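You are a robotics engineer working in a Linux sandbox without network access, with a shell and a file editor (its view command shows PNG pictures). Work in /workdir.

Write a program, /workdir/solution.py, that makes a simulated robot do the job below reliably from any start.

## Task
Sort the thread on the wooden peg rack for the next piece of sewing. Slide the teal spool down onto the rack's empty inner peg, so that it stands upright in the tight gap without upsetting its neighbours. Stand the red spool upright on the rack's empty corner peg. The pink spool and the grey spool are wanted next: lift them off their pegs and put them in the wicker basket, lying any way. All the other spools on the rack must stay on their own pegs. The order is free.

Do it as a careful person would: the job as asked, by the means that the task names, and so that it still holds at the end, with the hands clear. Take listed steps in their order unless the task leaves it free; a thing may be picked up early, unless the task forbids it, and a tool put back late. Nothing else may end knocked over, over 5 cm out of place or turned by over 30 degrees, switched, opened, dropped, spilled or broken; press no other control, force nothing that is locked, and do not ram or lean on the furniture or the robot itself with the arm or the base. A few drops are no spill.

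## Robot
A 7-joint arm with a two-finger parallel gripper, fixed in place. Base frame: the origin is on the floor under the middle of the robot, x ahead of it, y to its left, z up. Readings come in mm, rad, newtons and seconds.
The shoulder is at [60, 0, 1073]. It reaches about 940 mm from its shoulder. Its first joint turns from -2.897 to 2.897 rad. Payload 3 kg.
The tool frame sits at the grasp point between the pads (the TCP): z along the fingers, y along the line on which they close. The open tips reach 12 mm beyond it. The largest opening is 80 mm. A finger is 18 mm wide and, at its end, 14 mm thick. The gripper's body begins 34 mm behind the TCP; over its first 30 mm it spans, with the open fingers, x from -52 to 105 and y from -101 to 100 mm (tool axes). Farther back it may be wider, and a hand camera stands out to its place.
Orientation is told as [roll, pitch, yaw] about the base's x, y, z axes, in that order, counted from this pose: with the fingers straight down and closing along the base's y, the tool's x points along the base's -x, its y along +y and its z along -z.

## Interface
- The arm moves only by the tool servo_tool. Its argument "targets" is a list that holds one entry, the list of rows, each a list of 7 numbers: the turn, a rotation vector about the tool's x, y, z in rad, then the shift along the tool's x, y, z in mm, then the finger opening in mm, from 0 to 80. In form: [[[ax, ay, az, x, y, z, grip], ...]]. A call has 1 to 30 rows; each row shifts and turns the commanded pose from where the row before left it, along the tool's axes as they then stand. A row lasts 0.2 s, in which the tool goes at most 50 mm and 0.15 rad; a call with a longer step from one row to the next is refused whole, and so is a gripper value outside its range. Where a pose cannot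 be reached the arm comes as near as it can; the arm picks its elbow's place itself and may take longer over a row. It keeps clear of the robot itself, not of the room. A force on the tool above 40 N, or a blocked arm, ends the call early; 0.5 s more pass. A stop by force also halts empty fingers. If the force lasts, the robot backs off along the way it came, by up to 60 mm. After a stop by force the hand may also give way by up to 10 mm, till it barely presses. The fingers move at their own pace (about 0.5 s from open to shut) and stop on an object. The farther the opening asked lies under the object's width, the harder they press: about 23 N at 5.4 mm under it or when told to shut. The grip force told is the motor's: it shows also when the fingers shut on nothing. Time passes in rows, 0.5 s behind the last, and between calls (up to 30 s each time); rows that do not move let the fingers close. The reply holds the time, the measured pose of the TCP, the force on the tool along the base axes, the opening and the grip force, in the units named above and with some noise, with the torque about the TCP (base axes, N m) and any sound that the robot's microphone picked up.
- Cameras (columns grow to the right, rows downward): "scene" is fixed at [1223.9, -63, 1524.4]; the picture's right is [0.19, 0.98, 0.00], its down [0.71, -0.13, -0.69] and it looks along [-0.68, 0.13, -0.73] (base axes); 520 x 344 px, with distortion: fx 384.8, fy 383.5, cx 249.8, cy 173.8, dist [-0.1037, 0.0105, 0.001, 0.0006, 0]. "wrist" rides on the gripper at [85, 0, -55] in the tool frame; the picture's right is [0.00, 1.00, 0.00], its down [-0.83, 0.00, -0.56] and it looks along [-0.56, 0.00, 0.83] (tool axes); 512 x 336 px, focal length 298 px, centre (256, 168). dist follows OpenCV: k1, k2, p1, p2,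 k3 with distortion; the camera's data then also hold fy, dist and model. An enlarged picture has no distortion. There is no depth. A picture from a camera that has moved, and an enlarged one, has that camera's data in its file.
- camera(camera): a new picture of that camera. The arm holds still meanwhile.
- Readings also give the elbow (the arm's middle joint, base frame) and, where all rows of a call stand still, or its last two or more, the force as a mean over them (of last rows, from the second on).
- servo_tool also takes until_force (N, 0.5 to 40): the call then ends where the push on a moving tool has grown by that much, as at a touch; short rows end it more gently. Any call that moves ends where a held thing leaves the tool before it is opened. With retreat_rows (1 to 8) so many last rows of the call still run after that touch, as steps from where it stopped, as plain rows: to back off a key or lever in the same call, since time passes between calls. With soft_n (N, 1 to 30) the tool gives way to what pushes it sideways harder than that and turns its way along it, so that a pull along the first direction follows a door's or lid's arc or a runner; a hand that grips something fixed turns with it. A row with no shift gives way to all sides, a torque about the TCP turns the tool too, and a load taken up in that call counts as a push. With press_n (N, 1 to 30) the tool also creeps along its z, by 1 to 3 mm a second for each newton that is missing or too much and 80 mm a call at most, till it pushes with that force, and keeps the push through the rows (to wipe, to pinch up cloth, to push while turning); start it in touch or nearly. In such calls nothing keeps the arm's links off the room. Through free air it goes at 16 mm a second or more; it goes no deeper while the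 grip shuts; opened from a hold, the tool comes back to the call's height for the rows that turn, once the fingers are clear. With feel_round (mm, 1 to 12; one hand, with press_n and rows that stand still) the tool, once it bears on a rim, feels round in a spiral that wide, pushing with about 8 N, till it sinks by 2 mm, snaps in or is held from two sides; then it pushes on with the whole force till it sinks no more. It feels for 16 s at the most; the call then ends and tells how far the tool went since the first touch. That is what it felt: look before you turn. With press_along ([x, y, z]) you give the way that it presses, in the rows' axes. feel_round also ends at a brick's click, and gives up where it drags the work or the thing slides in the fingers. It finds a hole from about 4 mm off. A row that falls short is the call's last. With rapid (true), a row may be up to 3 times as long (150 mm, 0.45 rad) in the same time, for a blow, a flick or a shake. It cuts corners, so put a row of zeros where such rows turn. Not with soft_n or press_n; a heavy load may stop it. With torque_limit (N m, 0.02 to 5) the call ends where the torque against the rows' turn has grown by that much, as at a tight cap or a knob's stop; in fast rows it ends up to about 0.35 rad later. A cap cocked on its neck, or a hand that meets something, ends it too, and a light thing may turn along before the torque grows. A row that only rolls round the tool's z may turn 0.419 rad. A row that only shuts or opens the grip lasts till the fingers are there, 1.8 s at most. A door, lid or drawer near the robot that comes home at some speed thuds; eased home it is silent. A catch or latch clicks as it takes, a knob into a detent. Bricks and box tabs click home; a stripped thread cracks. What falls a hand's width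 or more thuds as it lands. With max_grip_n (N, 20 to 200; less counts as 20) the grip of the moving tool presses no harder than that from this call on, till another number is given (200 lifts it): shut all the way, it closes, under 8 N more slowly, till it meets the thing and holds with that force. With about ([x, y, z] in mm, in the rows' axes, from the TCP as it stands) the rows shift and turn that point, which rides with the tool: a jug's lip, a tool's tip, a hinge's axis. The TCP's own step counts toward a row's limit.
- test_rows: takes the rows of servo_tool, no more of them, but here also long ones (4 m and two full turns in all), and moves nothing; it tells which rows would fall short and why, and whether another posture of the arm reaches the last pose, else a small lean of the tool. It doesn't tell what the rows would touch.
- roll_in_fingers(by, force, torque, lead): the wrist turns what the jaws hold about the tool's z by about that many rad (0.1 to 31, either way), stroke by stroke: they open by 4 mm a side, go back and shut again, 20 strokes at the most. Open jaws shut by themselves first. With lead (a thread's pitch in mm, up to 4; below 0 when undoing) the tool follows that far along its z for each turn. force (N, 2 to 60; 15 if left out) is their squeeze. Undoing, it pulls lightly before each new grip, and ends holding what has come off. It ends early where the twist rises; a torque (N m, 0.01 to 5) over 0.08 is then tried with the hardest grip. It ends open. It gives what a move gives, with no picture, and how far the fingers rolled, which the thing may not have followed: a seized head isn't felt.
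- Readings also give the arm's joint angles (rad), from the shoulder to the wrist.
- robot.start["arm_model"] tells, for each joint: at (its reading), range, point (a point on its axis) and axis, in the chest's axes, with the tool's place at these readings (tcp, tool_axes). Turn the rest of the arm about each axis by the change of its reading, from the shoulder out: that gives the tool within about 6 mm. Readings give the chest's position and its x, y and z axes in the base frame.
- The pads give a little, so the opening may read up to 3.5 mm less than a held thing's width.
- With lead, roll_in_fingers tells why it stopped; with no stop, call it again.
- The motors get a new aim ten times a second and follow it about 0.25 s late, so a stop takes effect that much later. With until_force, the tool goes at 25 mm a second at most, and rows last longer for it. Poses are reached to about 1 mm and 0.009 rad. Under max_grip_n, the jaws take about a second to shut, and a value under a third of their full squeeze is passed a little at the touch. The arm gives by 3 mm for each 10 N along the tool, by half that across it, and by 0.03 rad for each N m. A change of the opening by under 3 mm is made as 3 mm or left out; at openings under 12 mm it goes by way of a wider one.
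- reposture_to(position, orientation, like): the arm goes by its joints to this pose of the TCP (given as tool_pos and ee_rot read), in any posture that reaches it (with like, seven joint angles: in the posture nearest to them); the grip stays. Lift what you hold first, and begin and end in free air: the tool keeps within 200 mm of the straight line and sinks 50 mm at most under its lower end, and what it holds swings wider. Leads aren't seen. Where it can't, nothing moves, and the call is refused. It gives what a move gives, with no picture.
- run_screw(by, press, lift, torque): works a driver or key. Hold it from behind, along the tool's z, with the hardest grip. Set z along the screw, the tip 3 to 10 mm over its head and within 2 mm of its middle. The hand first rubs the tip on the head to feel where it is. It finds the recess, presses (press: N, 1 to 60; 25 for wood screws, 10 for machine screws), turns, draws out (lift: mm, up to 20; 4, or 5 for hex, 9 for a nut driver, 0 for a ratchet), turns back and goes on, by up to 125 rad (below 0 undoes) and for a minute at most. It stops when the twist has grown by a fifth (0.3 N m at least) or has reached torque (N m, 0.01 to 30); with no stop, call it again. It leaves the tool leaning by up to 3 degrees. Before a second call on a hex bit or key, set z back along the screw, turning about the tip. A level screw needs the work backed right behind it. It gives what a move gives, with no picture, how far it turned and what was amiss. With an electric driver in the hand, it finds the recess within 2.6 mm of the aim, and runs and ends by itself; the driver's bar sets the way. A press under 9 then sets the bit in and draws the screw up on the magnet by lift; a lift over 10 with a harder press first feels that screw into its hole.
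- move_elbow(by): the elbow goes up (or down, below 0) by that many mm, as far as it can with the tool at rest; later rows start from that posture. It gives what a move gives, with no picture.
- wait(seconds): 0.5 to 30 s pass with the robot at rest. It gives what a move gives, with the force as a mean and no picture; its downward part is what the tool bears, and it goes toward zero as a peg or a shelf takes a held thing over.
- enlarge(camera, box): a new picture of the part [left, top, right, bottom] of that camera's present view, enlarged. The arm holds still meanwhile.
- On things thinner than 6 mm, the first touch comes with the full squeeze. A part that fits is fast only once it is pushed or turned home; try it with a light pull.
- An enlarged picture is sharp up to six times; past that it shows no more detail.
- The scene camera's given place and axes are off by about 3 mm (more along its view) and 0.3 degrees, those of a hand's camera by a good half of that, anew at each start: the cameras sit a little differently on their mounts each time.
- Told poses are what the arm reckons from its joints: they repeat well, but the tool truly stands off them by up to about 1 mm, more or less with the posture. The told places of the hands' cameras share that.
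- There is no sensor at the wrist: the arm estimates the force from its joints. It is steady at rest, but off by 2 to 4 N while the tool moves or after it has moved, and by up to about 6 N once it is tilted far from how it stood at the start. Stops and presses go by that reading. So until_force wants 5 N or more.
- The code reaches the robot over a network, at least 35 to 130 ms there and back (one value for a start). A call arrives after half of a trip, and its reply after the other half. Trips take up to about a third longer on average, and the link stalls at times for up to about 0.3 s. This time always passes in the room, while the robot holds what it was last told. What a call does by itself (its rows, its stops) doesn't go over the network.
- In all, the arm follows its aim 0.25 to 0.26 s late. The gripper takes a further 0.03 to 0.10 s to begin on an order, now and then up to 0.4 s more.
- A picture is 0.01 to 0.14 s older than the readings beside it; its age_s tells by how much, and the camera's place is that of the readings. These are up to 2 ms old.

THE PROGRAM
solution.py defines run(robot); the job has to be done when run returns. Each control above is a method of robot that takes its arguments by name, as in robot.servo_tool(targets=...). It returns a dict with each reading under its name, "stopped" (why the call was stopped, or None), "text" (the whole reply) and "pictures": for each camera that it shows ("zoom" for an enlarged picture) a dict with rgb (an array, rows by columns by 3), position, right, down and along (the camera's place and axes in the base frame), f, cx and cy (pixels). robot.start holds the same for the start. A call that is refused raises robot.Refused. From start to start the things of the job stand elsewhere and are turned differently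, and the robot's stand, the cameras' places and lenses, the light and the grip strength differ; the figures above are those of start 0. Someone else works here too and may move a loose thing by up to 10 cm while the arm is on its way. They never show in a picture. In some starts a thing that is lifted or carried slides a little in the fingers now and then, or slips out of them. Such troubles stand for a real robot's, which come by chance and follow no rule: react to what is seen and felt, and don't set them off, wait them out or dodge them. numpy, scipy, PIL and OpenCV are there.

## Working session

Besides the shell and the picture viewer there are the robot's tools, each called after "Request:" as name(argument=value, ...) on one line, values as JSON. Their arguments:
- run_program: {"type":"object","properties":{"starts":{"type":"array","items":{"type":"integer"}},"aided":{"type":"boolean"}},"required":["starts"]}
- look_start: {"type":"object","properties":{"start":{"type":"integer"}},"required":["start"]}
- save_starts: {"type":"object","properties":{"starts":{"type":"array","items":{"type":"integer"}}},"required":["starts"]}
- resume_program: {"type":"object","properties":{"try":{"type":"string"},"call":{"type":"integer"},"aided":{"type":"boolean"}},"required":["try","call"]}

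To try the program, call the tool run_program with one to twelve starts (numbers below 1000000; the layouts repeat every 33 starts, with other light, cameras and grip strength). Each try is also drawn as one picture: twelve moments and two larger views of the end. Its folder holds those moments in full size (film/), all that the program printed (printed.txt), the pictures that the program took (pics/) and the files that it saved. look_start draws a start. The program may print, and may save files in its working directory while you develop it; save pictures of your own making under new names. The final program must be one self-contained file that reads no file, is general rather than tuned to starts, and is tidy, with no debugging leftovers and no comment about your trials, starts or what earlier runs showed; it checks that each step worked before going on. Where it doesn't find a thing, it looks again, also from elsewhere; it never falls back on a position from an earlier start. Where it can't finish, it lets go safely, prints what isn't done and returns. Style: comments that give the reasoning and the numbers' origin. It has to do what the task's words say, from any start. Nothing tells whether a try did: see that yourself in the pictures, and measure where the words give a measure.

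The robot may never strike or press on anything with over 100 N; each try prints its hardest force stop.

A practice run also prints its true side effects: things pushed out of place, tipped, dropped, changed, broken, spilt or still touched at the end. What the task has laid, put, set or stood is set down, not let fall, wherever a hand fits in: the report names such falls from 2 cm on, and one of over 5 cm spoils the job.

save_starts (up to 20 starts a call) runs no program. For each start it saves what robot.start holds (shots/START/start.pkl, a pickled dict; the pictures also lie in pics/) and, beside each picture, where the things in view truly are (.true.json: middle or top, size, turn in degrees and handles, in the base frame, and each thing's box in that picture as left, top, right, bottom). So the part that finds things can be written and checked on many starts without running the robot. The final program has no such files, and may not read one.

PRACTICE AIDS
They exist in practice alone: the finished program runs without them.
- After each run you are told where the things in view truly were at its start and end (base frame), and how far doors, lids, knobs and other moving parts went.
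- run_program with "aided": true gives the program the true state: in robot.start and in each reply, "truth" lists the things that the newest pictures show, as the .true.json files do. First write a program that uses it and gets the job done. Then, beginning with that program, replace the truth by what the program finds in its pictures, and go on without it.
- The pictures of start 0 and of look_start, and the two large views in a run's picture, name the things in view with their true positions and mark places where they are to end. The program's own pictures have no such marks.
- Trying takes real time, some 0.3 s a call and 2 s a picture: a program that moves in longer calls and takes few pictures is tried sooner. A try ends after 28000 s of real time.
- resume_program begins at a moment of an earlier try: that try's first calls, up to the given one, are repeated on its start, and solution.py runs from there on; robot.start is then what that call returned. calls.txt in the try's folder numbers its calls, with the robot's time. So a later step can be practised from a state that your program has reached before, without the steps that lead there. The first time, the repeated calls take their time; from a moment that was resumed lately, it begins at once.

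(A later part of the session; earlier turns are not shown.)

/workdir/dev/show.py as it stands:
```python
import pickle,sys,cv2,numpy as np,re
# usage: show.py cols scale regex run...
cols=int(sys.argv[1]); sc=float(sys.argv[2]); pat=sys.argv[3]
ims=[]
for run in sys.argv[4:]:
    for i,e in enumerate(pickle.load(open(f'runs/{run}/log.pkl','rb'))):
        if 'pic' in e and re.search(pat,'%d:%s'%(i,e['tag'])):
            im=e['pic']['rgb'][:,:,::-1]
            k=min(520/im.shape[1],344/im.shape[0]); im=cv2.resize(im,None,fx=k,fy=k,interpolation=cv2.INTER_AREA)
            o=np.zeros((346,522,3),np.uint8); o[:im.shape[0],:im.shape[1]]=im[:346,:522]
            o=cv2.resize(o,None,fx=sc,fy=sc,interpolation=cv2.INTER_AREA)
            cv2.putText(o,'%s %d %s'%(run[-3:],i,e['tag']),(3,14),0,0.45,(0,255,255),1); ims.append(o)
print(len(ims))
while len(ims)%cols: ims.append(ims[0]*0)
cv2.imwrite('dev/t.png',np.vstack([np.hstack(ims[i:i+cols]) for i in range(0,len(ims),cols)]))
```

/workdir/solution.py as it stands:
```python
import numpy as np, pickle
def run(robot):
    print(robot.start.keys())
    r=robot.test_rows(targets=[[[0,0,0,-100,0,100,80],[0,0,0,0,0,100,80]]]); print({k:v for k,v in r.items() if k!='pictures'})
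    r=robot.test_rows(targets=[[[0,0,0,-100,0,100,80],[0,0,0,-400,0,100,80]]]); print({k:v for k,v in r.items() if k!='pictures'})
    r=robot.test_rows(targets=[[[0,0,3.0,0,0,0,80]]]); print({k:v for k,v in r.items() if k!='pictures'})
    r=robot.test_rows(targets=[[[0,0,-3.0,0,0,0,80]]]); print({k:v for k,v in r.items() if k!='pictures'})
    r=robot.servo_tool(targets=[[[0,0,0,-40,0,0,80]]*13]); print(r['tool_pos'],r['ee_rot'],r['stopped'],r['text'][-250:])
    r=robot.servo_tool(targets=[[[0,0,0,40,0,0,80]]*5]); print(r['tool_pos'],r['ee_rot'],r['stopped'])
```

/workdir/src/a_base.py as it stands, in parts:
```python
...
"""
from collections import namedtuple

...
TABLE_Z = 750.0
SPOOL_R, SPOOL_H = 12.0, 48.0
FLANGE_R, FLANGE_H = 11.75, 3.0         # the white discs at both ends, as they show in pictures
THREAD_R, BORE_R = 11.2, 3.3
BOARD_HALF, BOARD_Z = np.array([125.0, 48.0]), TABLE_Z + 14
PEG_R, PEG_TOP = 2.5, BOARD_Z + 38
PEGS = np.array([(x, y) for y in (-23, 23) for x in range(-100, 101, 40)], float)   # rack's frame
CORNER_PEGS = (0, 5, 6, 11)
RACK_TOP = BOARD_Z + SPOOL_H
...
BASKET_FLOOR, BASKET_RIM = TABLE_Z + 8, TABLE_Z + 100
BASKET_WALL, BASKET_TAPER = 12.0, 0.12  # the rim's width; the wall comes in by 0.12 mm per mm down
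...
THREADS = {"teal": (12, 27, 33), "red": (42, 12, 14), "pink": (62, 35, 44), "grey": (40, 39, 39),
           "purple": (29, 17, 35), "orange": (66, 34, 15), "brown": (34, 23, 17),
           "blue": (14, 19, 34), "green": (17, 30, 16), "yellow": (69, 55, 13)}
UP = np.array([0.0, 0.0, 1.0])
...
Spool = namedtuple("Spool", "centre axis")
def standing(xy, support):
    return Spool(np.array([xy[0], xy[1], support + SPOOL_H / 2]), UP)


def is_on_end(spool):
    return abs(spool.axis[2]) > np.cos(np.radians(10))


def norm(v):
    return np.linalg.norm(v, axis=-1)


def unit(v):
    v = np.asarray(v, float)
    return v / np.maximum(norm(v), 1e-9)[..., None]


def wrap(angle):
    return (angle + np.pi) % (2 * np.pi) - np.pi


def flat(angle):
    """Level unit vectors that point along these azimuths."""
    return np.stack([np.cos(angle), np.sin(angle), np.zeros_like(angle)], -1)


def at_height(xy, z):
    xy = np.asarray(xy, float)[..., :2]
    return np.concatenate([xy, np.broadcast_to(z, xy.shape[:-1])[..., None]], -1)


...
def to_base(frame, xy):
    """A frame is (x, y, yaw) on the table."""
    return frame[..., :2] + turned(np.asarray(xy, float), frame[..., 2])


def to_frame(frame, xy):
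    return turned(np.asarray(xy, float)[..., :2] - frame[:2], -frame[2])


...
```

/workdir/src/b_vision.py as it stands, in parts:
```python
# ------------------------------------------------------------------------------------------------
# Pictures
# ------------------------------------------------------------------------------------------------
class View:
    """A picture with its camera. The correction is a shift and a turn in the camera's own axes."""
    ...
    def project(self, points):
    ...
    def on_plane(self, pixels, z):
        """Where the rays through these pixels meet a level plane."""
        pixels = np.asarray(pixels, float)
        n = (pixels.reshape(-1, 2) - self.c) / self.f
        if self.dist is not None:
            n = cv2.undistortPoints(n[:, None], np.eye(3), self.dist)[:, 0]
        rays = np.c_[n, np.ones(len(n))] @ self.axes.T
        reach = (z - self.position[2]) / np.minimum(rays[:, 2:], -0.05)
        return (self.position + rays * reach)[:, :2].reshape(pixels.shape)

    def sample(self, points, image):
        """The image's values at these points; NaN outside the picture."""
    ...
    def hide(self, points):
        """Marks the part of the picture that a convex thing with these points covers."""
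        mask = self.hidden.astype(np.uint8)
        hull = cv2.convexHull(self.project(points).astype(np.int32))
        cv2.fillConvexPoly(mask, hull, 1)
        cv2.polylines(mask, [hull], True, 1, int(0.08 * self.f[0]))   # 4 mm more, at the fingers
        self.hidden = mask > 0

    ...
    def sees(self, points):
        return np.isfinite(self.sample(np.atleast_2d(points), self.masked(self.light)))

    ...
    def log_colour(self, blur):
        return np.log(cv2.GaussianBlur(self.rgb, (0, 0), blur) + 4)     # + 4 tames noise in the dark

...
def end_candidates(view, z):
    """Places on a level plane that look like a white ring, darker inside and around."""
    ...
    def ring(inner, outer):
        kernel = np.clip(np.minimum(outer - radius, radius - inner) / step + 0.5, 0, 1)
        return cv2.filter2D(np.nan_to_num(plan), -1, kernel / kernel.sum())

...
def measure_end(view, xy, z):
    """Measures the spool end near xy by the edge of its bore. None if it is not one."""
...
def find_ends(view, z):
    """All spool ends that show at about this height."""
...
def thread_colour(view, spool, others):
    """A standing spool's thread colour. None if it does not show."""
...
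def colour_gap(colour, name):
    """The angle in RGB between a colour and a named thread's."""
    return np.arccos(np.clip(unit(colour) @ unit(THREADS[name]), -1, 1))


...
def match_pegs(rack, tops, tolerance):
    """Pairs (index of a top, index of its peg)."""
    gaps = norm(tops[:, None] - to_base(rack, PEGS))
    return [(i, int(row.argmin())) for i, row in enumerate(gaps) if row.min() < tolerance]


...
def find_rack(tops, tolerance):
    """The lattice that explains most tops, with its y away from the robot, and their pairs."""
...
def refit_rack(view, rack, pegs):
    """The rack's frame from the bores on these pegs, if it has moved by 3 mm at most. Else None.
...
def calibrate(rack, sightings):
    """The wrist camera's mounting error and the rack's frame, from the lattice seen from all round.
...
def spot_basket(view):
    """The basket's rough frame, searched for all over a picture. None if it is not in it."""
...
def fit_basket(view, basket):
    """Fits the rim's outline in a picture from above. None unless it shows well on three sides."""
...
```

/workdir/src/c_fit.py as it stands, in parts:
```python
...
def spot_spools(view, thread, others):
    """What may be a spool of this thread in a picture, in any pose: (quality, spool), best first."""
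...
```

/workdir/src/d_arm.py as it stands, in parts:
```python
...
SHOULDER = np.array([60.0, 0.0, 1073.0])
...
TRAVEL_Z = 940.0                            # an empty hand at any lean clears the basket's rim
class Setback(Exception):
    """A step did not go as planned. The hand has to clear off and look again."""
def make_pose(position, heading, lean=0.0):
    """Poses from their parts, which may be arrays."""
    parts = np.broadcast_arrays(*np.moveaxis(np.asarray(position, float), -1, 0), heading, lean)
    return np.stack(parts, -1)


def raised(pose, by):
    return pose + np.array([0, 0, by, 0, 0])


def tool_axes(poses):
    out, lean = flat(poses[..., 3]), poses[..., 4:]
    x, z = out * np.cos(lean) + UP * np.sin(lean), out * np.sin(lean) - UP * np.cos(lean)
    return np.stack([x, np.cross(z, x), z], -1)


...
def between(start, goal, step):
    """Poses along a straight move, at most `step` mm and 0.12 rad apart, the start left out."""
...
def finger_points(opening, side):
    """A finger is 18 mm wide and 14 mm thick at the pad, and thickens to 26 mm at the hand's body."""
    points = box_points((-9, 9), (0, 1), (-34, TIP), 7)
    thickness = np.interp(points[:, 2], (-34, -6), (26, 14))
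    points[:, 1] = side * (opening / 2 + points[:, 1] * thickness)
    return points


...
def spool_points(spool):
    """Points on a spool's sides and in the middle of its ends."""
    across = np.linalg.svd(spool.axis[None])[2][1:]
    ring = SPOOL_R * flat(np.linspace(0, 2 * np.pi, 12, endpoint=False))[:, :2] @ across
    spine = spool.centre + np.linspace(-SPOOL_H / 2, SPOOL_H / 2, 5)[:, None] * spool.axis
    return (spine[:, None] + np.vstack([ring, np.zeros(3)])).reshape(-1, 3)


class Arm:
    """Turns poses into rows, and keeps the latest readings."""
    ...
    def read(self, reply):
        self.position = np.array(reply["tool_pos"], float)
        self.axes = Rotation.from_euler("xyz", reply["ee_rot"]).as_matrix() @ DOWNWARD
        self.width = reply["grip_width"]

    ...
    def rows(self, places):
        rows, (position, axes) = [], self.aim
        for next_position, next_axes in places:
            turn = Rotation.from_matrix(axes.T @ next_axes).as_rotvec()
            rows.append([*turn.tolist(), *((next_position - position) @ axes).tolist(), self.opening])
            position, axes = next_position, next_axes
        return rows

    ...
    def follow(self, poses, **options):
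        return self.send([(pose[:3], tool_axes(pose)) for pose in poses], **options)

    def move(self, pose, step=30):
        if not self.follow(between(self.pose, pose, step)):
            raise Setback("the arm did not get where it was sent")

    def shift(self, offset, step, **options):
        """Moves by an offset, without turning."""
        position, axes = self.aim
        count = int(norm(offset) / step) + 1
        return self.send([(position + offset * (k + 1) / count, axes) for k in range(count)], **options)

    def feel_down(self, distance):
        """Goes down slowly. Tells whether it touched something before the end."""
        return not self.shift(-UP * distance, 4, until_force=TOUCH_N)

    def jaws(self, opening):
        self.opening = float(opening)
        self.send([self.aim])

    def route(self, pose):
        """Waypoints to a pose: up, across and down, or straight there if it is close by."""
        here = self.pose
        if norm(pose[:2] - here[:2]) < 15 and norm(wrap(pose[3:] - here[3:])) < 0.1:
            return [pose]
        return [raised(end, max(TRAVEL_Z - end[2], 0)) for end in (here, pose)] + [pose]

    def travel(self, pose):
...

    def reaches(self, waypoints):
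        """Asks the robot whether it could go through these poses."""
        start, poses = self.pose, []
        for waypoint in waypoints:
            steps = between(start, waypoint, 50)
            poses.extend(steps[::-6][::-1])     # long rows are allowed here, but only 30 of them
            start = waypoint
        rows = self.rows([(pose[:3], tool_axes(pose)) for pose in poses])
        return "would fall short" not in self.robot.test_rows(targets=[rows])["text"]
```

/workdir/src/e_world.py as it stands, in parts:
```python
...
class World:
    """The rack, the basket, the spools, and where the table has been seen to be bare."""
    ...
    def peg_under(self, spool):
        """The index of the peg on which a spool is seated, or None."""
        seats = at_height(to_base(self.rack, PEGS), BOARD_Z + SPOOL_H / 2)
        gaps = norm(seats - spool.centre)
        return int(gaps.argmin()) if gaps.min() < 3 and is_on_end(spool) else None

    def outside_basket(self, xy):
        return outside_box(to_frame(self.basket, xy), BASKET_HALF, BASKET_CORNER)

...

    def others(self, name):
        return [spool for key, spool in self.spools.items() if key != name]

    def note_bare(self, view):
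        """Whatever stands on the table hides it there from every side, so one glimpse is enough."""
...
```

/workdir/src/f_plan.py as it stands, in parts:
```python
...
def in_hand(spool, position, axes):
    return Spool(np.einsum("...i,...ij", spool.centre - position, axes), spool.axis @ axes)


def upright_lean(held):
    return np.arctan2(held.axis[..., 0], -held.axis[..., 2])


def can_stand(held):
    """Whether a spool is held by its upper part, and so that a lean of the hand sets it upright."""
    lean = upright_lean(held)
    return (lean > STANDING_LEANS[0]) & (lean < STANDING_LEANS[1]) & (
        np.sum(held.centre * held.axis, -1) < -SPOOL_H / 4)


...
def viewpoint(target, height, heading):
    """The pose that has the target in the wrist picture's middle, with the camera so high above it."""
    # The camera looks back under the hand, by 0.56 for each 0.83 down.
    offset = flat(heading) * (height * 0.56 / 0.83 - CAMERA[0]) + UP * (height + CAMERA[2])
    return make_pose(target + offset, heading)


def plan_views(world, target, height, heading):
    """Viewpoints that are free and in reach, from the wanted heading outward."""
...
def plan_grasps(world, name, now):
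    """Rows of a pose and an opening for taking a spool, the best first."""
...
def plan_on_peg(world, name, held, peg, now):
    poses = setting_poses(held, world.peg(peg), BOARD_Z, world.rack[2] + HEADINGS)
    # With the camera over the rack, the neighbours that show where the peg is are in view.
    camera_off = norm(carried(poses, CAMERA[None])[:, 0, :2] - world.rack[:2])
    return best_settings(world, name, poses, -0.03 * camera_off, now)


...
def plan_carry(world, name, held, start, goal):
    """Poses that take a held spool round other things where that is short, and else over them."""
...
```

```bash
cd /workdir && cat > src/g_job.py <<'E'
# ------------------------------------------------------------------------------------------------
# Looking about
# ------------------------------------------------------------------------------------------------
HAND_BOX = [156, 150, 356, 336]     # the part of the wrist picture that shows a held spool
# Where to look for a spool, in the rack's frame: in front of the rack, on it, behind it, and beside.
SEARCH_SPOTS = np.array([(-130, -130), (130, -130), (0, 0), (260, 0), (-260, 0), (-130, 140),
                         (130, 140), (-390, -190), (-450, 100), (300, -200), (-600, -130)], float)
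HINT, SURE = 0.22, 0.33     # outline qualities: worth a closer look, and taken to be the spool


class Eyes:
    """Moves the wrist camera about and keeps the world up to date with what it sees."""

    def __init__(self, robot, arm, world):
        self.robot, self.arm, self.world = robot, arm, world
        self.correction = np.zeros(6)
        self.threads = {}
        self.white = None

    def look(self, box=None):
        if box is None:
            picture = self.robot.camera(camera="wrist")["pictures"]["wrist"]
        else:
            picture = self.robot.enlarge(camera="wrist", box=box)["pictures"]["zoom"]
        view = View(picture, self.correction)
        for side in (-1, 1):
            view.hide(self.arm.position + finger_points(self.arm.width, side) @ self.arm.axes.T)
        if self.world.table_colour is not None and box is None:
            self.world.note_bare(view)
        return view

    def look_at(self, target, height, heading):
        poses = plan_views(self.world, target, height, heading)
        self.arm.travel(self.arm.first_reachable(poses, self.arm.route))
        return self.look()

    def wide_views(self):
        """The scene picture, then wrist pictures from high up on an arc round the robot."""
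        yield View(self.robot.camera(camera="scene")["pictures"]["scene"])
        for bearing in np.radians([25, 50, 75, 100, 0, -25, -50]):
            target = at_height(SHOULDER + 650 * flat(bearing), TABLE_Z)
            self.arm.travel(viewpoint(target, 420, bearing + np.pi))
            yield self.look()

    def sighting(self, view, rack):
        ends = find_ends(view, RACK_TOP)
        tops = view.on_plane(np.reshape([end.pixel for end in ends], (-1, 2)), RACK_TOP)
        if rack is None:
            rack, _ = find_rack(tops, 3)
        return rack, ({peg: ends[i] for i, peg in match_pegs(rack, tops, 6)} if rack is not None else {})

    def survey_rack(self):
        """Finds the rack, calibrates the wrist camera on it, and tells its spools apart."""
        for wide in self.wide_views():
            rough, _ = find_rack(end_candidates(wide, RACK_TOP), 5)
            if rough is None:
                continue
            rack, views, ends = None, [], []
            # From the front, then along the rack from both ends.
            for height, turn in ((250, -np.pi / 2), (170, np.pi), (170, 0.0)):
                frame = rough if rack is None else rack
                target = at_height(to_base(frame, (0, -20)), RACK_TOP)
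                self.arm.travel(viewpoint(target, height, frame[2] + turn))
                views.append(self.look())
                rack, seen = self.sighting(views[-1], rack)
                if len(seen) < 4:
                    break
                ends.append(seen)
            else:
                return self.read_rack(rack, views, ends)
        raise Setback("the rack is not to be seen")

    def read_rack(self, rack, views, ends):
        world = self.world
        self.correction, world.rack = calibrate(rack, [
            (view, np.array([end.pixel for end in seen.values()]), list(seen))
            for view, seen in zip(views, ends)])
        self.white = np.median([end.white for end in ends[0].values()], axis=0)
        # A peg is taken if a bore shows on it in any view.
        spools = {peg: standing(world.peg(peg), BOARD_Z) for peg in set().union(*ends)}
        colours = {}
        for peg, spool in spools.items():
            seen = [thread_colour(view, spool, spools.values()) for view in views]
            if any(colour is not None for colour in seen):
                colours[peg] = np.mean([colour for colour in seen if colour is not None], axis=0)
        by_likeness = {name: sorted(colours, key=lambda peg: colour_gap(colours[peg] / self.white, name))
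                       for name in ("pink", "grey")}
        # Black, grey and white thread are all neutral; grey is the one of middling brightness.
        neutral = [peg for peg in by_likeness["grey"] if colour_name(colours[peg] / self.white) == "grey"]
        greyest = sorted(neutral, key=lambda peg: abs(np.log(
            np.mean(colours[peg] / self.white) / np.mean(THREADS["grey"]) * 100)))
        if not greyest or colour_name(colours[by_likeness["pink"][0]] / self.white) != "pink":
            raise Setback("the pink and grey spools were not both seen on the rack")
        names = {by_likeness["pink"][0]: "pink", greyest[0]: "grey"}
        world.spools = {names.get(peg, peg): spool for peg, spool in spools.items()}
        self.threads = {name: Thread(name, self.white * THREADS[name] / 100) for name in ("teal", "red")}
        self.threads.update({name: Thread(name, colours[peg]) for peg, name in names.items()})
        front = at_height(to_base(world.rack, [(x, y) for x in range(-150, 151, 10)
                                               for y in (-70, -90, -110)]), TABLE_Z)
        world.table_colour = np.nanmedian(views[0].sample(front, views[0].log_colour(1.0)), axis=0)
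        for view in views:
            world.note_bare(view)

    def survey_basket(self):
        """Finds the basket and what stands in it."""
        for wide in self.wide_views():
            rough = spot_basket(wide)
            if rough is not None and self.measure_basket(rough):
                return
        raise Setback("the basket is not to be seen")

    def measure_basket(self, basket):
        world = self.world
        for _ in range(3):
            # From the robot's side and across the basket, so that it lies lengthwise in the picture.
            heading = world.rack[2] - np.pi / 2 + wrap(2 * (basket[2] - world.rack[2])) / 2
            pose = viewpoint(at_height(basket, BASKET_RIM), 280, heading)
            self.arm.travel(make_pose(pose[:3] + 90 * flat(heading + np.pi), heading))
            view = self.look()
            rough = spot_basket(view)
            if rough is None:
                return False
            fitted = fit_basket(view, rough)
            if fitted is not None and norm(fitted[:2] - basket[:2]) < 50:
                break
            basket = rough
        else:
            return False
        world.move_basket(fitted)
        top = BASKET_FLOOR + SPOOL_H
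        for end in find_ends(view, top):
            spool = standing(view.on_plane(end.pixel, top), BASKET_FLOOR)
            is_new = all(norm(spool.centre - other.centre) > SPOOL_R for other in world.spools.values())
            # Gaps in the wicker are round and dark too, but the cane is not white.
            if is_new and world.outside_basket(spool.centre) < -25 and min(end.white / self.white) > 0.5:
                world.spools["in basket", len(world.spools)] = spool
        return True

    def settled(self, spool, view):
        """A fitted pose set right by what the spool rests on: its depth in a picture is the weak part."""
        if is_on_end(spool):
            axis, half = UP * np.sign(spool.axis[2]), SPOOL_H / 2
        elif abs(spool.axis[2]) < 0.12:
            axis, half = unit(spool.axis * (1, 1, 0)), SPOOL_R
        else:
            return spool
        z = self.world.support(spool.centre) + half
        if abs(z - spool.centre[2]) > 9:
            return spool
        return Spool(at_height(view.on_plane(view.project(spool.centre), z), z), axis)

    def seated(self, name, view, near):
        """The spool, if it sits on a peg near this place that no other spool has."""
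        world = self.world
        taken = {world.peg_under(spool) for spool in world.others(name)}
        for peg in set(range(len(PEGS))) - taken:
            end = norm(world.peg(peg) - near[:2]) < 60 and measure_end(view, world.peg(peg), RACK_TOP)
            if end:
                spool = standing(view.on_plane(end.pixel, RACK_TOP), BOARD_Z)
                if world.peg_under(spool) == peg:
                    return spool
        return None

    def spotted(self, name, view, near, within):
        """The likeliest pose of the spool near a place in a picture, with its quality."""
        for quality, spool in spot_spools(view, self.threads[name], self.world.others(name)):
            if quality > HINT and norm(spool.centre - near) < within:
                return quality, spool
        return 0, None

    def inspect(self, name, place):
        """Looks closely for the spool near a place. None if it is not there."""
        view = self.look_at(place, 150, self.arm.pose[3])
        spool = self.seated(name, view, place)
        if spool:
            return spool
        quality, spool = self.spotted(name, view, place, 130)
        if spool is None:
            return None
        spool = self.settled(spool, view)
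        if quality > SURE and is_on_end(spool) and self.world.rests(spool):
            return Spool(spool.centre, UP)
        # Any other pose takes more views: from both ends, which also show the label.
        azimuth = np.arctan2(spool.axis[1], spool.axis[0])
        views = [self.look_at(spool.centre, 130, azimuth + turn) for turn in (0, np.pi)]
        spool, quality = fit_spool([view] + views, self.threads[name], spool, (ROUGH, CLOSE, CLOSE))
        return self.settled(spool, views[-1]) if quality > SURE else None

    def locate(self, name):
        """Finds a spool: where it was last known to be, and else all round the rack and the basket."""
        world = self.world
        last = world.spools.pop(name, None)
        spool = last and self.inspect(name, last.centre)
        spots = np.vstack([to_base(world.rack, SEARCH_SPOTS), world.basket[:2]])
        if last:
            spots = np.vstack([last.centre[:2], spots[np.argsort(norm(spots - last.centre[:2]))]])
        # A second round from the side shows what was hidden, or seen only from straight above.
        for turn, spot in itertools.product((-np.pi / 2, np.pi), spots):
            if spool:
                world.spools[name] = spool
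                return spool
            target = at_height(spot, TABLE_Z)
            if len(plan_views(world, target, 300, 0.0)):
                view = self.look_at(target, 300, world.rack[2] + turn)
                for quality, guess in spot_spools(view, self.threads[name], world.others(name))[:2]:
                    spool = spool or (quality > HINT and self.inspect(name, guess.centre))
        return None

    def recheck(self, name):
        """The spool's pose in a new picture from where the hand is, if it is still about there."""
        spool, view = self.world.spools[name], self.look()
        if self.world.peg_under(spool) is not None:
            seen = self.seated(name, view, spool.centre)
        else:
            seen, quality = fit_spool([view], self.threads[name], spool, (CLOSE, CLOSE))
            seen = self.settled(seen, view) if quality > HINT else None
        if seen is None or norm(seen.centre - spool.centre) > 6:
            raise Setback(f"the {name} spool is not where it was")
        return seen

    def read_hand(self, name, held):
        """The held spool's pose in the tool's frame, from a close picture."""
        arm, view = self.arm, self.look(HAND_BOX)

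        def unlikely(centres, axes):
            # The pads keep it in the middle and square to them, and it mostly stays as it was.
            now = in_hand(Spool(centres, axes), arm.position, arm.axes)
            return 0.005 * ((now.centre[..., 1] / 2) ** 2 + (now.axis[..., 1] / 0.02) ** 2
                            + np.log1p((norm(now.axis - held.axis) / 0.04) ** 2))

        guess = Spool(arm.position + arm.axes @ held.centre, arm.axes @ held.axis)
        spool, quality = fit_spool([view], self.threads[name], guess, (ROUGH, CLOSE, FINE), unlikely)
        return in_hand(spool, arm.position, arm.axes) if quality > HINT else held


# ------------------------------------------------------------------------------------------------
# The job
# ------------------------------------------------------------------------------------------------
ROUNDS = 12     # of finding and moving a spool; a fall can take three of them


class Job:
    def __init__(self, robot):
        self.arm, self.world = Arm(robot), World()
        self.eyes = Eyes(robot, self.arm, self.world)
        self.goals = {}     # the peg for each spool, or None for the basket
        self.held = None    # in the tool's frame

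    def survey(self):
        self.eyes.survey_rack()
        empty = set(range(len(PEGS))) - {self.world.peg_under(s) for s in self.world.spools.values()}
        corner, inner = empty & set(CORNER_PEGS), empty - set(CORNER_PEGS)
        if len(corner) != 1 or len(inner) != 1:
            raise Setback("the rack does not show one empty corner peg and one empty inner peg")
        self.goals = {"teal": inner.pop(), "red": corner.pop(), "pink": None, "grey": None}
        self.eyes.survey_basket()
        for name in ("teal", "red"):
            self.eyes.locate(name)

    def is_home(self, name):
        spool = self.world.spools.get(name)
        if spool is None:
            return False
        if self.goals[name] is None:
            return self.world.outside_basket(spool.centre) < -BASKET_WALL and spool.centre[2] < BASKET_RIM
        return self.world.peg_under(spool) == self.goals[name]

    def pick(self, name):
        arm, world = self.arm, self.world
        grasp = arm.first_reachable(plan_grasps(world, name, arm.pose),
                                    lambda row: arm.route(raised(row[:5], 90)) + [row[:5]])
        grasp, arm.opening = grasp[:5], grasp[5]
        # It is looked at again on the way down, the last time with the fingertips just over it.
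        for height in (90, 24):
            arm.travel(raised(grasp, height))
            seen = self.eyes.recheck(name)
            grasp[:2] += (seen.centre - world.spools[name].centre)[:2] * is_on_end(seen)
        arm.shift((grasp[:3] - arm.position) * (1, 1, 0), 5)
        if arm.feel_down(arm.position[2] - grasp[2]):
            raise Setback(f"the hand met something on its way to the {name} spool")
        arm.jaws(0)
        if not arm.holding:
            raise Setback(f"the fingers did not close on the {name} spool")
        spool = world.spools[name]
        self.held = in_hand(Spool(at_height(spool.centre, spool.centre[2]), spool.axis), arm.position, arm.axes)
        self.held = Spool(self.held.centre * (1, 0, 1), unit(self.held.axis * (1, 0, 1)))

    def track(self, name):
        """Notes where the held spool is now, which is where to look for it if it is gone."""
        arm = self.arm
        centre = arm.position + arm.axes @ self.held.centre
        self.world.spools[name] = Spool(centre, arm.axes @ self.held.axis)
        if not arm.holding:
            self.world.spools[name] = standing(centre, self.world.support(centre))
            raise Setback(f"the {name} spool slipped out of the fingers")

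    def carry(self, name, settings, hover):
        """Takes the held spool to `hover` mm above the first of these poses that can be reached."""
        arm = self.arm
        goal = arm.first_reachable(settings, lambda pose: arm.route(raised(pose, hover)) + [pose])
        arrived = arm.follow(plan_carry(self.world, name, self.held, arm.pose, raised(goal, hover)))
        self.track(name)
        if not arrived:
            raise Setback("the arm did not get where it was sent")
        return goal

    def lowest(self, name):
        self.track(name)
        return spool_points(self.world.spools[name])[:, 2].min()

    def let_go(self):
        self.arm.jaws(TIGHT_OPENING)
        self.held = None
        self.arm.shift(UP * 60, 10)

    def set_down(self, name, plan):
        """Puts the held spool down on the table or in the basket, lowering it till it is borne."""
        arm = self.arm
        goal = self.carry(name, plan(self.world, name, self.held, arm.pose), HEADROOM)
        self.held = self.eyes.read_hand(name, self.held)
        support = self.world.support(goal)
        touched = arm.feel_down(self.lowest(name) - support + 8)
        gap = self.lowest(name) - support
        if not touched or gap > 15:
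            raise Setback(f"the {name} spool did not come to rest where it should")
        self.let_go()

    def put_on_peg(self, name, peg):
        arm, world = self.arm, self.world
        hover = RACK_TOP + HEADROOM - BOARD_Z
        for attempt in range(8):
            self.carry(name, plan_on_peg(world, name, self.held, peg, arm.pose), hover)
            self.held = self.eyes.read_hand(name, self.held)
            untouched = [key for key in world.spools if isinstance(key, int)]
            rack = refit_rack(self.eyes.look(), world.rack, untouched)
            if rack is None:
                raise Setback("the rack is not where it was")
            world.move_rack(rack)
            if not can_stand(self.held):
                raise Setback(f"the {name} spool has turned in the fingers")
            if abs(upright_lean(self.held) - arm.pose[4]) > 0.04 and attempt < 4:
                continue
            # The bore has 0.8 mm of play round the peg. After a miss, the aim goes round in a ring.
            aim = at_height(world.peg(peg), PEG_TOP + 5) + 1.2 * min(attempt, 1) * flat(attempt * 2.4)
            for _ in range(4):
                foot = arm.position + arm.axes @ (self.held.centre - self.held.axis * SPOOL_H / 2)
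                if norm((aim - foot)[:2]) < 0.35 and foot[2] < aim[2] + 2:
                    break
                arm.shift(aim - foot, 6)
            touched = arm.feel_down(self.lowest(name) - BOARD_Z + 6)
            if touched and self.lowest(name) < (BOARD_Z + PEG_TOP) / 2:
                return self.let_go()
        raise Setback(f"the {name} spool did not go onto its peg")

    def move_spool(self, name):
        spool = self.world.spools[name]
        self.pick(name)
        if not (is_on_end(spool) and spool.axis[2] > 0):
            self.set_down(name, plan_on_table)
        elif self.goals[name] is None:
            self.set_down(name, plan_in_basket)
        else:
            self.put_on_peg(name, self.goals[name])

    def clear_off(self, name):
        """Ends with an empty hand in free air. What is still held is set down on the table first."""
        arm = self.arm
        if arm.holding and self.held is not None:
            self.set_down(name, plan_on_table)
        else:
            arm.jaws(max(arm.width, TIGHT_OPENING))
        arm.shift(UP * max(TRAVEL_Z - arm.position[2], 0), 20)

    def sort(self, name):
        for _ in range(ROUNDS):
            try:
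                if self.eyes.locate(name) is None or self.is_home(name):
                    return
                self.move_spool(name)
            except Setback as setback:
                print(f"{setback}; looking again")
                self.clear_off(name)


def run(robot):
    job = Job(robot)
    job.survey()
    for name in job.goals:
        job.sort(name)
    print({name: job.is_home(name) for name in job.goals})
E
python3 - <<'E'
s=open('/workdir/src/a_base.py').read()
s=s.replace('from collections import namedtuple','import itertools\nfrom collections import namedtuple')
open('/workdir/src/a_base.py','w').write(s)
s=open('/workdir/src/b_vision.py').read()
s=s.replace('''# ------------------------------------------------------------------------------------------------
# The rack: a lattice''','''def colour_name(colour):
    return min(THREADS, key=lambda name: colour_gap(colour, name))


# ------------------------------------------------------------------------------------------------
# The rack: a lattice''')
s=s.replace('''        pixels = np.asarray(pixels, float)
        n = (pixels.reshape(-1, 2) - self.c) / self.f''','''        pixels = np.asarray(pixels, float)
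        n = (pixels.reshape(-1, 2) - self.c) / self.f''')
s=s.replace('''        cv2.polylines(mask, [hull], True, 1, int(0.08 * self.f[0]))   # 4 mm more, at the fingers
''','''        cv2.polylines(mask, [hull], True, 1, int(0.02 * self.f[0]))   # 1 mm more, at the fingers
''')
open('/workdir/src/b_vision.py','w').write(s)
s=open('/workdir/src/d_arm.py').read()
a=s.index('    def reaches')
s=s[:a]+'''    def first_reachable(self, options, waypoints):
        """The first option whose waypoints the robot says it can go through."""
        for option in options:
            start, poses = self.pose, []
            for waypoint in waypoints(option):
                poses.extend(between(start, waypoint, 50)[::-6][::-1])   # long rows are allowed here
                start = waypoint
            rows = self.rows([(pose[:3], tool_axes(pose)) for pose in poses])
            if "would fall short" not in self.robot.test_rows(targets=[rows])["text"]:
                return option.copy()
        raise Setback("no free pose is in reach")
'''
s=s.replace("*((next_position - position) @ axes).tolist(), self.opening])","*((next_position - position) @ axes).tolist(),\n                         float(self.opening)])")
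open('/workdir/src/d_arm.py','w').write(s)
s=open('/workdir/src/e_world.py').read()
s=s.replace('''    def outside_basket(self''','''    def move_rack(self, rack):
        self.move_along([key for key, s in self.spools.items() if self.peg_under(s) is not None],
                        self.rack, rack)
        self.rack = rack

    def move_basket(self, basket):
        if self.basket is not None:
            basket[2] = self.basket[2] + wrap(2 * (basket[2] - self.basket[2])) / 2     # it is symmetric
            self.move_along([key for key, s in self.spools.items() if self.outside_basket(s.centre) < 0],
                            self.basket, basket)
        self.basket = basket

    def move_along(self, keys, old, new):
        for key in keys:
            centre, axis = self.spools[key]
            self.spools[key] = Spool(at_height(to_base(new, to_frame(old, centre)), centre[2]), axis)

    def outside_basket(self''')
s=s.replace('''    def others(self''','''    def rests(self, spool):
        return abs(spool_points(spool)[:, 2].min() - self.support(spool.centre)) < 1

    def others(self''')
open('/workdir/src/e_world.py','w').write(s)
E
cat > dev/wrap.py <<'E'


# ======================= DEV ONLY =======================
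import pickle as _pk, sys as _sys, traceback as _tb, time as _time
np.set_printoptions(precision=1, suppress=True, linewidth=220)
_LOG, _NOTES, _JOB = [], [], []
def _f(x):
    if isinstance(x, Spool): return 'S(%s %s)' % (np.round(x.centre, 1), np.round(x.axis, 3).tolist())
    if isinstance(x, (float, np.floating)): return '%.2f' % x
    if isinstance(x, (tuple, list)): return '(' + ', '.join(map(_f, x[:4])) + ')'
    if isinstance(x, View): return 'V%s' % getattr(x, 'n', '?')
    if isinstance(x, np.ndarray): return str(np.round(x, 2).tolist()) if x.size < 8 else 'arr%s' % (x.shape,)
    if isinstance(x, Thread): return x.name
    if isinstance(x, (Job, Eyes, World, Arm)) or callable(x): return ''
    return str(x)[:60]
def _note(*a): _NOTES.append(' '.join(map(str, a)))
def _stack():
    f = _sys._getframe(2); out = []
    while f:
        if not f.f_code.co_name.startswith(('_', '<')) and f.f_code.co_name not in ('run',) and f.f_globals is globals(): out.append(f.f_code.co_name)
        f = f.f_back
    return '/'.join(out[::-1])
class _Rob:
    def __init__(s, r): s.r = r; s.start = r.start; s.Refused = r.Refused; s.n = 0; s.npic = 0
    def __getattr__(s, k):
        def _call(**kw):
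            rep = getattr(s.r, k)(**kw); s.n += 1; st = _stack()
            if k in ('camera', 'enlarge'):
                j = _JOB[0]; pic = list(rep['pictures'].values())[0]
                _LOG.append(dict(tag=st.split('/', 1)[-1], pic=pic, truth=rep.get('truth'), p=j.arm.position, R=j.arm.axes, grip=j.arm.width, cor=j.eyes.correction,
                    threads={n: tuple(t) for n, t in j.eyes.threads.items()}, spools={n: tuple(t) for n, t in j.world.spools.items()}, rack=j.world.rack, basket=j.world.basket,
                    held=j.held and tuple(j.held), name=_CUR[0], white=j.eyes.white))
                _note('  #%d PIC %d %s' % (s.n, len(_LOG) - 1, st))
            elif k == 'test_rows':
                if 'short' in rep['text']: _note('  #%d test' % s.n, rep['text'][:150])
            else:
                _note('  #%d mv' % s.n, st[-40:], rep['t'], rep['tool_pos'], 'F', rep['force'], 'g', rep['grip_width'], rep['grip_force'], (rep['stopped'] or '')[:70],
                      *[l[:110] for l in rep['text'].split('\n') if 'heard' in l or 'as far as' in l])
            return rep
        return _call
_CUR = [None]
def _trace(owner, k):
    fn = owner[k] if isinstance(owner, dict) else getattr(owner, k)
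    def _w(*a, **kw):
        if k == 'sort': _CUR[0] = a[1]
        if k == 'locate': _CUR[0] = a[1]
        t = _time.process_time()
        try: r = fn(*a, **kw)
        except Setback as e:
            _note(k, 'SETBACK', e); raise
        _note(k, *[_f(x) for x in a if _f(x)][:3], '->', _f(r), '%.1fs' % (_time.process_time() - t) if _time.process_time() - t > 1.5 else '')
        return r
    if isinstance(owner, dict): owner[k] = _w
    else: setattr(owner, k, _w)
for _k in ('spot_spools', 'fit_basket', 'spot_basket', 'refit_rack', 'calibrate', 'plan_carry'): _trace(globals(), _k)
for _k in ('inspect', 'locate', 'recheck', 'read_hand'): _trace(Eyes, _k)
for _k in ('pick', 'set_down', 'put_on_peg', 'sort', 'carry'): _trace(Job, _k)
_fs = fit_spool
def fit_spool(*a, **k):
    r = _fs(*a, **k)
    if _sys._getframe(1).f_code.co_name != 'spot_spools': _note('    fit', _f(r))
    return r
_ji = Job.__init__
def _init(s, r): _ji(s, r); _JOB[:] = [s]
Job.__init__ = _init
_run = run
def run(robot):
    try: _run(_Rob(robot))
    except Exception:
        _note(_tb.format_exc()); print(_tb.format_exc()[-700:])
    finally:
        _pk.dump(_LOG, open('log.pkl', 'wb')); open('notes.txt', 'w').write('\n'.join(_NOTES) + '\n')
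        if _JOB: cv2.imwrite('bare.png', _JOB[0].world.bare.astype(np.uint8) * 255)
E
cat > dev/build.sh <<'E'
#!/bin/bash
# usage: build.sh [final | extra dev files]
cd /workdir
python3 - "$@" <<'P'
import glob,sys
s='\n\n\n'.join(open(f).read().strip('\n') for f in sorted(glob.glob('src/*.py')))+'\n'
open('dev/core.py','w').write(s)
if sys.argv[1:]!=['final']:
    s+=open('dev/wrap.py').read()+''.join(open(f).read() for f in sys.argv[1:])
compile(s,'solution.py','exec'); open('solution.py','w').write(s); print(len(s.split('\n')),'lines')
P
E
chmod +x dev/build.sh && dev/build.sh
```

```text
1514 lines
```

Request:
run_program(starts=[1], aided=true)

```text
start 1: the program ran to its end; ended at 266 s after 201 calls; force stops 0; side effects: none; picture: runs/010_start1/film.png
truly, at the start (base frame, mm): thread spool middle [784.0, -108.0, 774.0], turned -164.0 degrees; front free rack peg top [740.0, 62.0, 764.0], turned -45.0 degrees; thread spool middle [518.0, 124.0, 774.0], turned -73.0 degrees; back free rack peg top [688.0, 179.0, 764.0], turned -45.0 degrees; thread spool middle [655.0, 147.0, 788.0], turned -165.0 degrees; sewing basket middle [295.0, 376.0, 800.0], turned -40.0 degrees; thread spool middle [797.0, 5.0, 788.0], turned 35.0 degrees; thread spool middle [712.0, 90.0, 788.0], turned -85.0 degrees; thread spool middle [769.0, 34.0, 788.0], turned -5.0 degrees; thread spool middle [300.0, 351.0, 782.0], turned -83.0 degrees; thread spool middle [264.0, 417.0, 782.0], turned -130.0 degrees
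truly, at the end (base frame, mm): thread spool middle [739.0, 62.0, 788.0], turned 148.0 degrees; front free rack peg top [740.0, 62.0, 764.0], turned -45.0 degrees; thread spool middle [688.0, 179.0, 788.0], turned 28.0 degrees; back free rack peg top [687.0, 179.0, 764.0], turned -45.0 degrees; thread spool middle [335.0, 408.0, 782.0], turned -110.0 degrees; sewing basket middle [295.0, 376.0, 800.0], turned -40.0 degrees; thread spool middle [243.0, 361.0, 782.0], turned -11.0 degrees; thread spool middle [712.0, 90.0, 788.0], turned -85.0 degrees; thread spool middle [768.0, 33.0, 788.0], turned -5.0 degrees; thread spool middle [683.0, 118.0, 788.0], turned -125.0 degrees; thread spool middle [716.0, 151.0, 788.0], turned -5.0 degrees; thread spool middle [744.0, 122.0, 788.0], turned 35.0 degrees; thread rack middle [742.0, 92.0, 776.0], turned -45.0 degrees; thread spool middle [772.0, 94.0, 788.0], turned 75.0 degrees; thread spool middle [801.0, 66.0, 788.0], turned 115.0 degrees; thread spool middle [829.0, 38.0, 788.0], turned 155.0 degrees
truly, parts that move: speed pedal turns from 0 (shut) to 8 (open) degrees: -0 at the start, -0 to -0 on the way, -0 at the end
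no free pose is in reach; looking again
no free pose is in reach; looking again
no free pose is in reach; looking again
no free pose is in reach; looking again
no free pose is in reach; looking again
no free pose is in reach; looking again
no free pose is in reach; looking again
no free pose is in reach; looking again
no free pose is in reach; looking again
no free pose is in reach; looking again
no free pose is in reach; looking again
{'teal': True, 'red': True, 'pink': np.True_, 'grey': False}
```

```bash
cd /workdir && wc -l src/*.py && sed -n 1,200p runs/010_start1/notes.txt | cut -c1-200 | awk 'NR<=62 || (NR>=150 && NR<=185)'
```

```text
  122 src/a_base.py
  335 src/b_vision.py
  104 src/c_fit.py
  195 src/d_arm.py
  118 src/e_world.py
  168 src/f_plan.py
  390 src/g_job.py
 1432 total
  #1 PIC 0 survey/survey_rack/wide_views
  #2 mv survey/survey_rack/travel/follow/send 3.9 [660.3, 18.9, 1006.7] F [-1.9, 1.7, -0.7] g 80.1 0.0 
  #3 PIC 1 survey/survey_rack/look
  #4 mv survey/survey_rack/travel/follow/send 7.8 [708.3, 97.2, 926.8] F [-0.5, 0.3, 0.6] g 80.1 0.1 
  #5 PIC 2 survey/survey_rack/look
  #6 mv survey/survey_rack/travel/follow/send 14.3 [750.4, 54.6, 926.9] F [-1.0, 0.5, 0.6] g 80.1 0.0 
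  #7 PIC 3 survey/survey_rack/look
calibrate [743.17, 90.15, -0.78] ((V?, arr(10, 2), (2, 0, 4, 1)), (V?, arr(9, 2), (1, 7, 2, 8)), (V?, arr(8, 2), (4, 9, 10, 2))) -> ([0.97, 0.56, 0.04, 0.0, 0.0, 0.0], [742.03, 91.46, -0.78]) 
  #8 PIC 4 survey/survey_basket/wide_views
spot_basket V? -> [286.09, 360.0, 2.41] 
  #9 mv basket/measure_basket/travel/follow/send 19.1 [276.9, 350.6, 1074.8] F [-1.5, 0.9, -0.3] g 80.1 0.0 
  #10 PIC 5 survey/survey_basket/measure_basket/look
spot_basket V? -> [300.04, 386.06, 2.41] 
fit_basket V? [300.04, 386.06, 2.41] -> [295.91, 377.09, 2.44] 
  #12 mv survey/locate/look_at/travel/follow/send 22.7 [475.2, 7.0, 994.0] F [-0.8, 2.4, 0.7] g 80.1 0.0 
  #13 PIC 6 survey/locate/look_at/look
spot_spools V? (teal, [22.94, 45.47, 47.51]) (S([654.9 145.6 788. ] [0.0, 0.0, 1.0]), S([683.2 117.4 788. ] [0.0, 0.0, 1.0]), S([711.6  89.2 788. ] [0.0, 0.0, 1.0]), S([768.4  32.9 788. ] [0.0, 0.0, 1
  #15 mv ocate/inspect/look_at/travel/follow/send 25.6 [715.7, -113.9, 918.1] F [-2.1, 0.4, -0.9] g 80.1 0.0 
  #16 PIC 7 survey/locate/inspect/look_at/look
spot_spools V? (teal, [22.94, 45.47, 47.51]) (S([654.9 145.6 788. ] [0.0, 0.0, 1.0]), S([683.2 117.4 788. ] [0.0, 0.0, 1.0]), S([711.6  89.2 788. ] [0.0, 0.0, 1.0]), S([768.4  32.9 788. ] [0.0, 0.0, 1
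inspect teal [726.78, -101.46, 823.41] -> S([ 783.9 -107.9  774. ] [0.0, 0.0, 1.0]) 
locate teal -> S([ 783.9 -107.9  774. ] [0.0, 0.0, 1.0]) 
  #18 mv survey/locate/look_at/travel/follow/send 28.5 [475.1, 8.0, 994.6] F [-1.4, 0.7, -1.8] g 80.1 0.1 
  #19 PIC 8 survey/locate/look_at/look
spot_spools V? (red, [80.3, 20.21, 20.16]) (S([654.9 145.6 788. ] [0.0, 0.0, 1.0]), S([683.2 117.4 788. ] [0.0, 0.0, 1.0]), S([711.6  89.2 788. ] [0.0, 0.0, 1.0]), S([768.4  32.9 788. ] [0.0, 0.0, 1.0
  #21 mv ocate/inspect/look_at/travel/follow/send 30.8 [514.9, 125.7, 847.7] F [-0.9, 2.3, -1.3] g 80.1 0.0 
  #22 PIC 9 survey/locate/inspect/look_at/look
spot_spools V? (red, [80.3, 20.21, 20.16]) (S([654.9 145.6 788. ] [0.0, 0.0, 1.0]), S([683.2 117.4 788. ] [0.0, 0.0, 1.0]), S([711.6  89.2 788. ] [0.0, 0.0, 1.0]), S([768.4  32.9 788. ] [0.0, 0.0, 1.0
inspect red [525.68, 137.22, 752.28] -> S([517.7 123.1 774. ] [0.0, 0.0, 1.0]) 
locate red -> S([517.7 123.1 774. ] [0.0, 0.0, 1.0]) 
  #24 mv ocate/inspect/look_at/travel/follow/send 35.0 [772.3, -120.4, 869.2] F [-0.5, -0.6, 0.2] g 80.1 0.0 
  #25 PIC 10 sort/locate/inspect/look_at/look
spot_spools V? (teal, [22.94, 45.47, 47.51]) (S([654.9 145.6 788. ] [0.0, 0.0, 1.0]), S([683.2 117.4 788. ] [0.0, 0.0, 1.0]), S([711.6  89.2 788. ] [0.0, 0.0, 1.0]), S([768.4  32.9 788. ] [0.0, 0.0, 1
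inspect teal [783.89, -107.93, 774.0] -> S([ 784.3 -108.6  774. ] [0.0, 0.0, 1.0]) 
locate teal -> S([ 784.3 -108.6  774. ] [0.0, 0.0, 1.0]) 
  #27 mv sort/move_spool/pick/travel/follow/send 37.5 [783.4, -108.1, 884.4] F [-0.8, 0.4, 2.1] g 50.1 0.1 
  #28 PIC 11 sort/move_spool/pick/recheck/look
    fit (S([ 784.9 -107.4  770.9] [-0.025, -0.028, 0.999]), 0.35)
recheck teal -> S([ 783.7 -108.5  774. ] [0.0, 0.0, 1.0]) 
  #29 mv sort/move_spool/pick/travel/follow/send 38.6 [783.7, -109.1, 817.4] F [-0.7, -0.1, 0.3] g 50.1 0.1 
  #30 PIC 12 sort/move_spool/pick/recheck/look
    fit (S([ 785.  -107.4  772.2] [-0.019, -0.019, 1.0]), 0.51)
recheck teal -> S([ 783.9 -108.5  774. ] [0.0, 0.0, 1.0]) 
  #31 mv sort/move_spool/pick/shift/send 39.5 [783.6, -107.7, 817.5] F [-0.6, -0.5, 0.6] g 50.1 0.1 
  #32 mv ort/move_spool/pick/feel_down/shift/send 41.3 [783.2, -108.1, 794.0] F [-1.4, -0.5, -0.1] g 50.1 0.2 
  #33 mv sort/move_spool/pick/jaws/send 42.2 [783.0, -108.2, 794.0] F [-1.5, -0.5, 0.3] g 22.2 44.3 
pick teal -> None 
plan_carry teal S([-0.7 -0.  20. ] [-0.0, 0.0, -1.0]) [783.0, -108.2, 794.0, -2.36, -0.0] -> arr(30, 5) 
  #35 mv /move_spool/put_on_peg/carry/follow/send 49.2 [739.8, 61.8, 875.8] F [-1.1, -0.5, -0.2] g 22.2 44.3 
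carry teal arr(10, 5) 68.00 -> [739.36, 61.1, 808.0, 3.06, -0.0] 
  #36 PIC 13 sort/move_spool/put_on_peg/read_hand/look
    fit (S([740.7  60.5 855.1] [-0.013, -0.011, 1.0]), 0.37)
read_hand teal S([-0.7 -0.  20. ] [-0.0, 0.0, -1.0]) -> S([-1.1 -1.2 20.7] [0.012, -0.011, -1.0]) 
  #37 PIC 14 sort/move_spool/put_on_peg/look
refit_rack V? [742.03, 91.46, -0.78] (1, 2, 4, 7) -> [741.84, 91.49, -0.78] 
  #38 mv sort/move_spool/put_on_peg/shift/send 51.0 [737.9, 62.0, 852.2] F [-0.9, 0.8, 1.6] g 22.2 44.4 
  #39 mv sort/move_spool/put_on_peg/shift/send 51.8 [739.0, 62.0, 852.0] F [-1.2, 1.1, 0.5] g 22.2 44.1 
  #40 mv sort/move_spool/put_on_peg/shift/send 52.5 [739.0, 62.0, 852.0] F [-1.2, 1.0, 0.6] g 22.2 44.1 
  #41 mv sort/move_spool/put_on_peg/shift/send 53.3 [737.8, 62.1, 851.1] F [-1.7, 1.0, 0.8] g 22.2 44.0 
  #42 mv ve_spool/put_on_peg/feel_down/shift/send 56.7 [738.4, 62.4, 808.2] F [-2.5, 0.4, 1.2] g 21.9 44.2 stopped in row 13: the force on the tool changed by as much as was ask
  #43 mv t/move_spool/put_on_peg/let_go/jaws/send 57.6 [737.4, 62.4, 807.9] F [-2.0, 0.2, 0.0] g 32.1 0.0 
  #44 mv /move_spool/put_on_peg/let_go/shift/send 59.6 [737.4, 62.2, 868.1] F [-1.6, 0.7, 0.2] g 32.1 0.0 
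  #104 mv sort/move_spool/pick/shift/send 141.6 [797.2, 4.0, 832.2] F [-1.3, -0.4, -0.6] g 49.8 0.0 
  #105 mv ort/move_spool/pick/feel_down/shift/send 143.6 [796.6, 3.8, 807.2] F [-1.6, 0.8, 1.6] g 49.8 0.0 
  #106 mv sort/move_spool/pick/jaws/send 144.5 [796.6, 3.8, 807.1] F [-1.6, 0.7, 1.6] g 22.5 44.1 
pick grey -> None 
plan_carry grey S([-0.3  0.  19.1] [-0.005, 0.0, -1.0]) [796.6, 3.8, 807.1, -1.48, -0.01] -> arr(98, 5) 
  #108 mv rt/move_spool/set_down/carry/follow/send 151.7 [647.0, 42.6, 813.1] F [-2.0, -1.1, -0.3] g 22.2 43.7 
  #109 mv rt/move_spool/set_down/carry/follow/send 158.3 [470.5, 201.4, 850.0] F [-0.1, 0.8, 1.5] g 22.2 44.4 
  #110 mv rt/move_spool/set_down/carry/follow/send 164.8 [295.2, 362.2, 870.3] F [0.9, 0.8, 0.3] g 22.2 43.7 
  #111 mv rt/move_spool/set_down/carry/follow/send 167.2 [241.4, 359.3, 845.9] F [-0.6, 0.3, -1.2] g 22.2 44.0 
carry grey arr(10, 5) 20.00 -> [241.78, 359.35, 801.1, 4.01, -0.01] 
  #112 PIC 30 sort/move_spool/set_down/read_hand/look
    fit (S([266.1 388.6 863.5] [0.004, -0.009, 1.0]), 0.21)
read_hand grey S([-0.3  0.  19.1] [-0.005, 0.0, -1.0]) -> S([-0.3  0.  19.1] [-0.005, 0.0, -1.0]) 
  #113 mv move_spool/set_down/feel_down/shift/send 170.6 [242.0, 360.0, 800.8] F [-2.9, -2.0, 6.8] g 22.2 44.2 stopped in row 13: the force on the tool changed by as much as was ask
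  #114 mv ort/move_spool/set_down/let_go/jaws/send 171.6 [241.9, 360.0, 800.9] F [-1.6, -0.3, 0.6] g 32.4 0.1 
  #115 mv rt/move_spool/set_down/let_go/shift/send 173.5 [242.4, 359.9, 860.5] F [-0.3, 2.2, 0.5] g 32.4 0.0 
set_down grey -> None 
  #117 mv ocate/inspect/look_at/travel/follow/send 179.9 [256.2, 368.9, 877.3] F [-2.8, 0.7, 0.4] g 32.4 0.1 
  #118 PIC 31 sort/locate/inspect/look_at/look
spot_spools V? (grey, [79.6500015258789, 72.4800033569336, 67.31999969482422]) (S([683.1 117.7 788. ] [0.0, 0.0, 1.0]), S([711.4  89.5 788. ] [0.0, 0.0, 1.0]), S([768.1  33.  788. ] [0.0, 0.0, 1.0]), 
inspect SETBACK no free pose is in reach
locate SETBACK no free pose is in reach
  #119 mv sort/clear_off/jaws/send 181.4 [256.2, 368.8, 877.4] F [-2.9, 0.7, 0.0] g 32.4 0.1 
  #120 mv sort/clear_off/shift/send 182.8 [256.0, 368.8, 940.1] F [-0.6, 0.1, -1.7] g 32.4 0.1 
  #122 mv sort/locate/look_at/travel/follow/send 188.2 [477.2, 8.8, 995.0] F [-1.3, -0.5, 1.1] g 32.4 0.1 
  #123 PIC 32 sort/locate/look_at/look
spot_spools V? (grey, [79.6500015258789, 72.4800033569336, 67.31999969482422]) (S([683.1 117.7 788. ] [0.0, 0.0, 1.0]), S([711.4  89.5 788. ] [0.0, 0.0, 1.0]), S([768.1  33.  788. ] [0.0, 0.0, 1.0]), 
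  #125 mv ocate/inspect/look_at/travel/follow/send 192.1 [411.2, 209.4, 884.7] F [-1.7, -0.2, -0.1] g 32.4 0.1 
  #126 PIC 33 sort/locate/inspect/look_at/look
spot_spools V? (grey, [79.6500015258789, 72.4800033569336, 67.31999969482422]) (S([683.1 117.7 788. ] [0.0, 0.0, 1.0]), S([711.4  89.5 788. ] [0.0, 0.0, 1.0]), S([768.1  33.  788. ] [0.0, 0.0, 1.0]), 
  #128 mv ocate/inspect/look_at/travel/follow/send 194.6 [442.2, 188.6, 935.0] F [-1.3, 0.8, 0.3] g 32.4 0.0 
  #129 PIC 34 sort/locate/inspect/look_at/look
  #131 mv ocate/inspect/look_at/travel/follow/send 200.7 [439.8, 192.9, 934.7] F [-2.6, 0.9, -1.3] g 32.4 0.1 
  #132 PIC 35 sort/locate/inspect/look_at/look
    fit (S([498.2 187.1 965.8] [0.25, 0.148, 0.957]), 0.22)
inspect grey [404.94, 222.76, 789.57] -> None 
```

```bash
cd /workdir && python3 dev/show.py 3 1.0 '^(5|10|13|14|30|31):' 010_start1
```

```text
6
```

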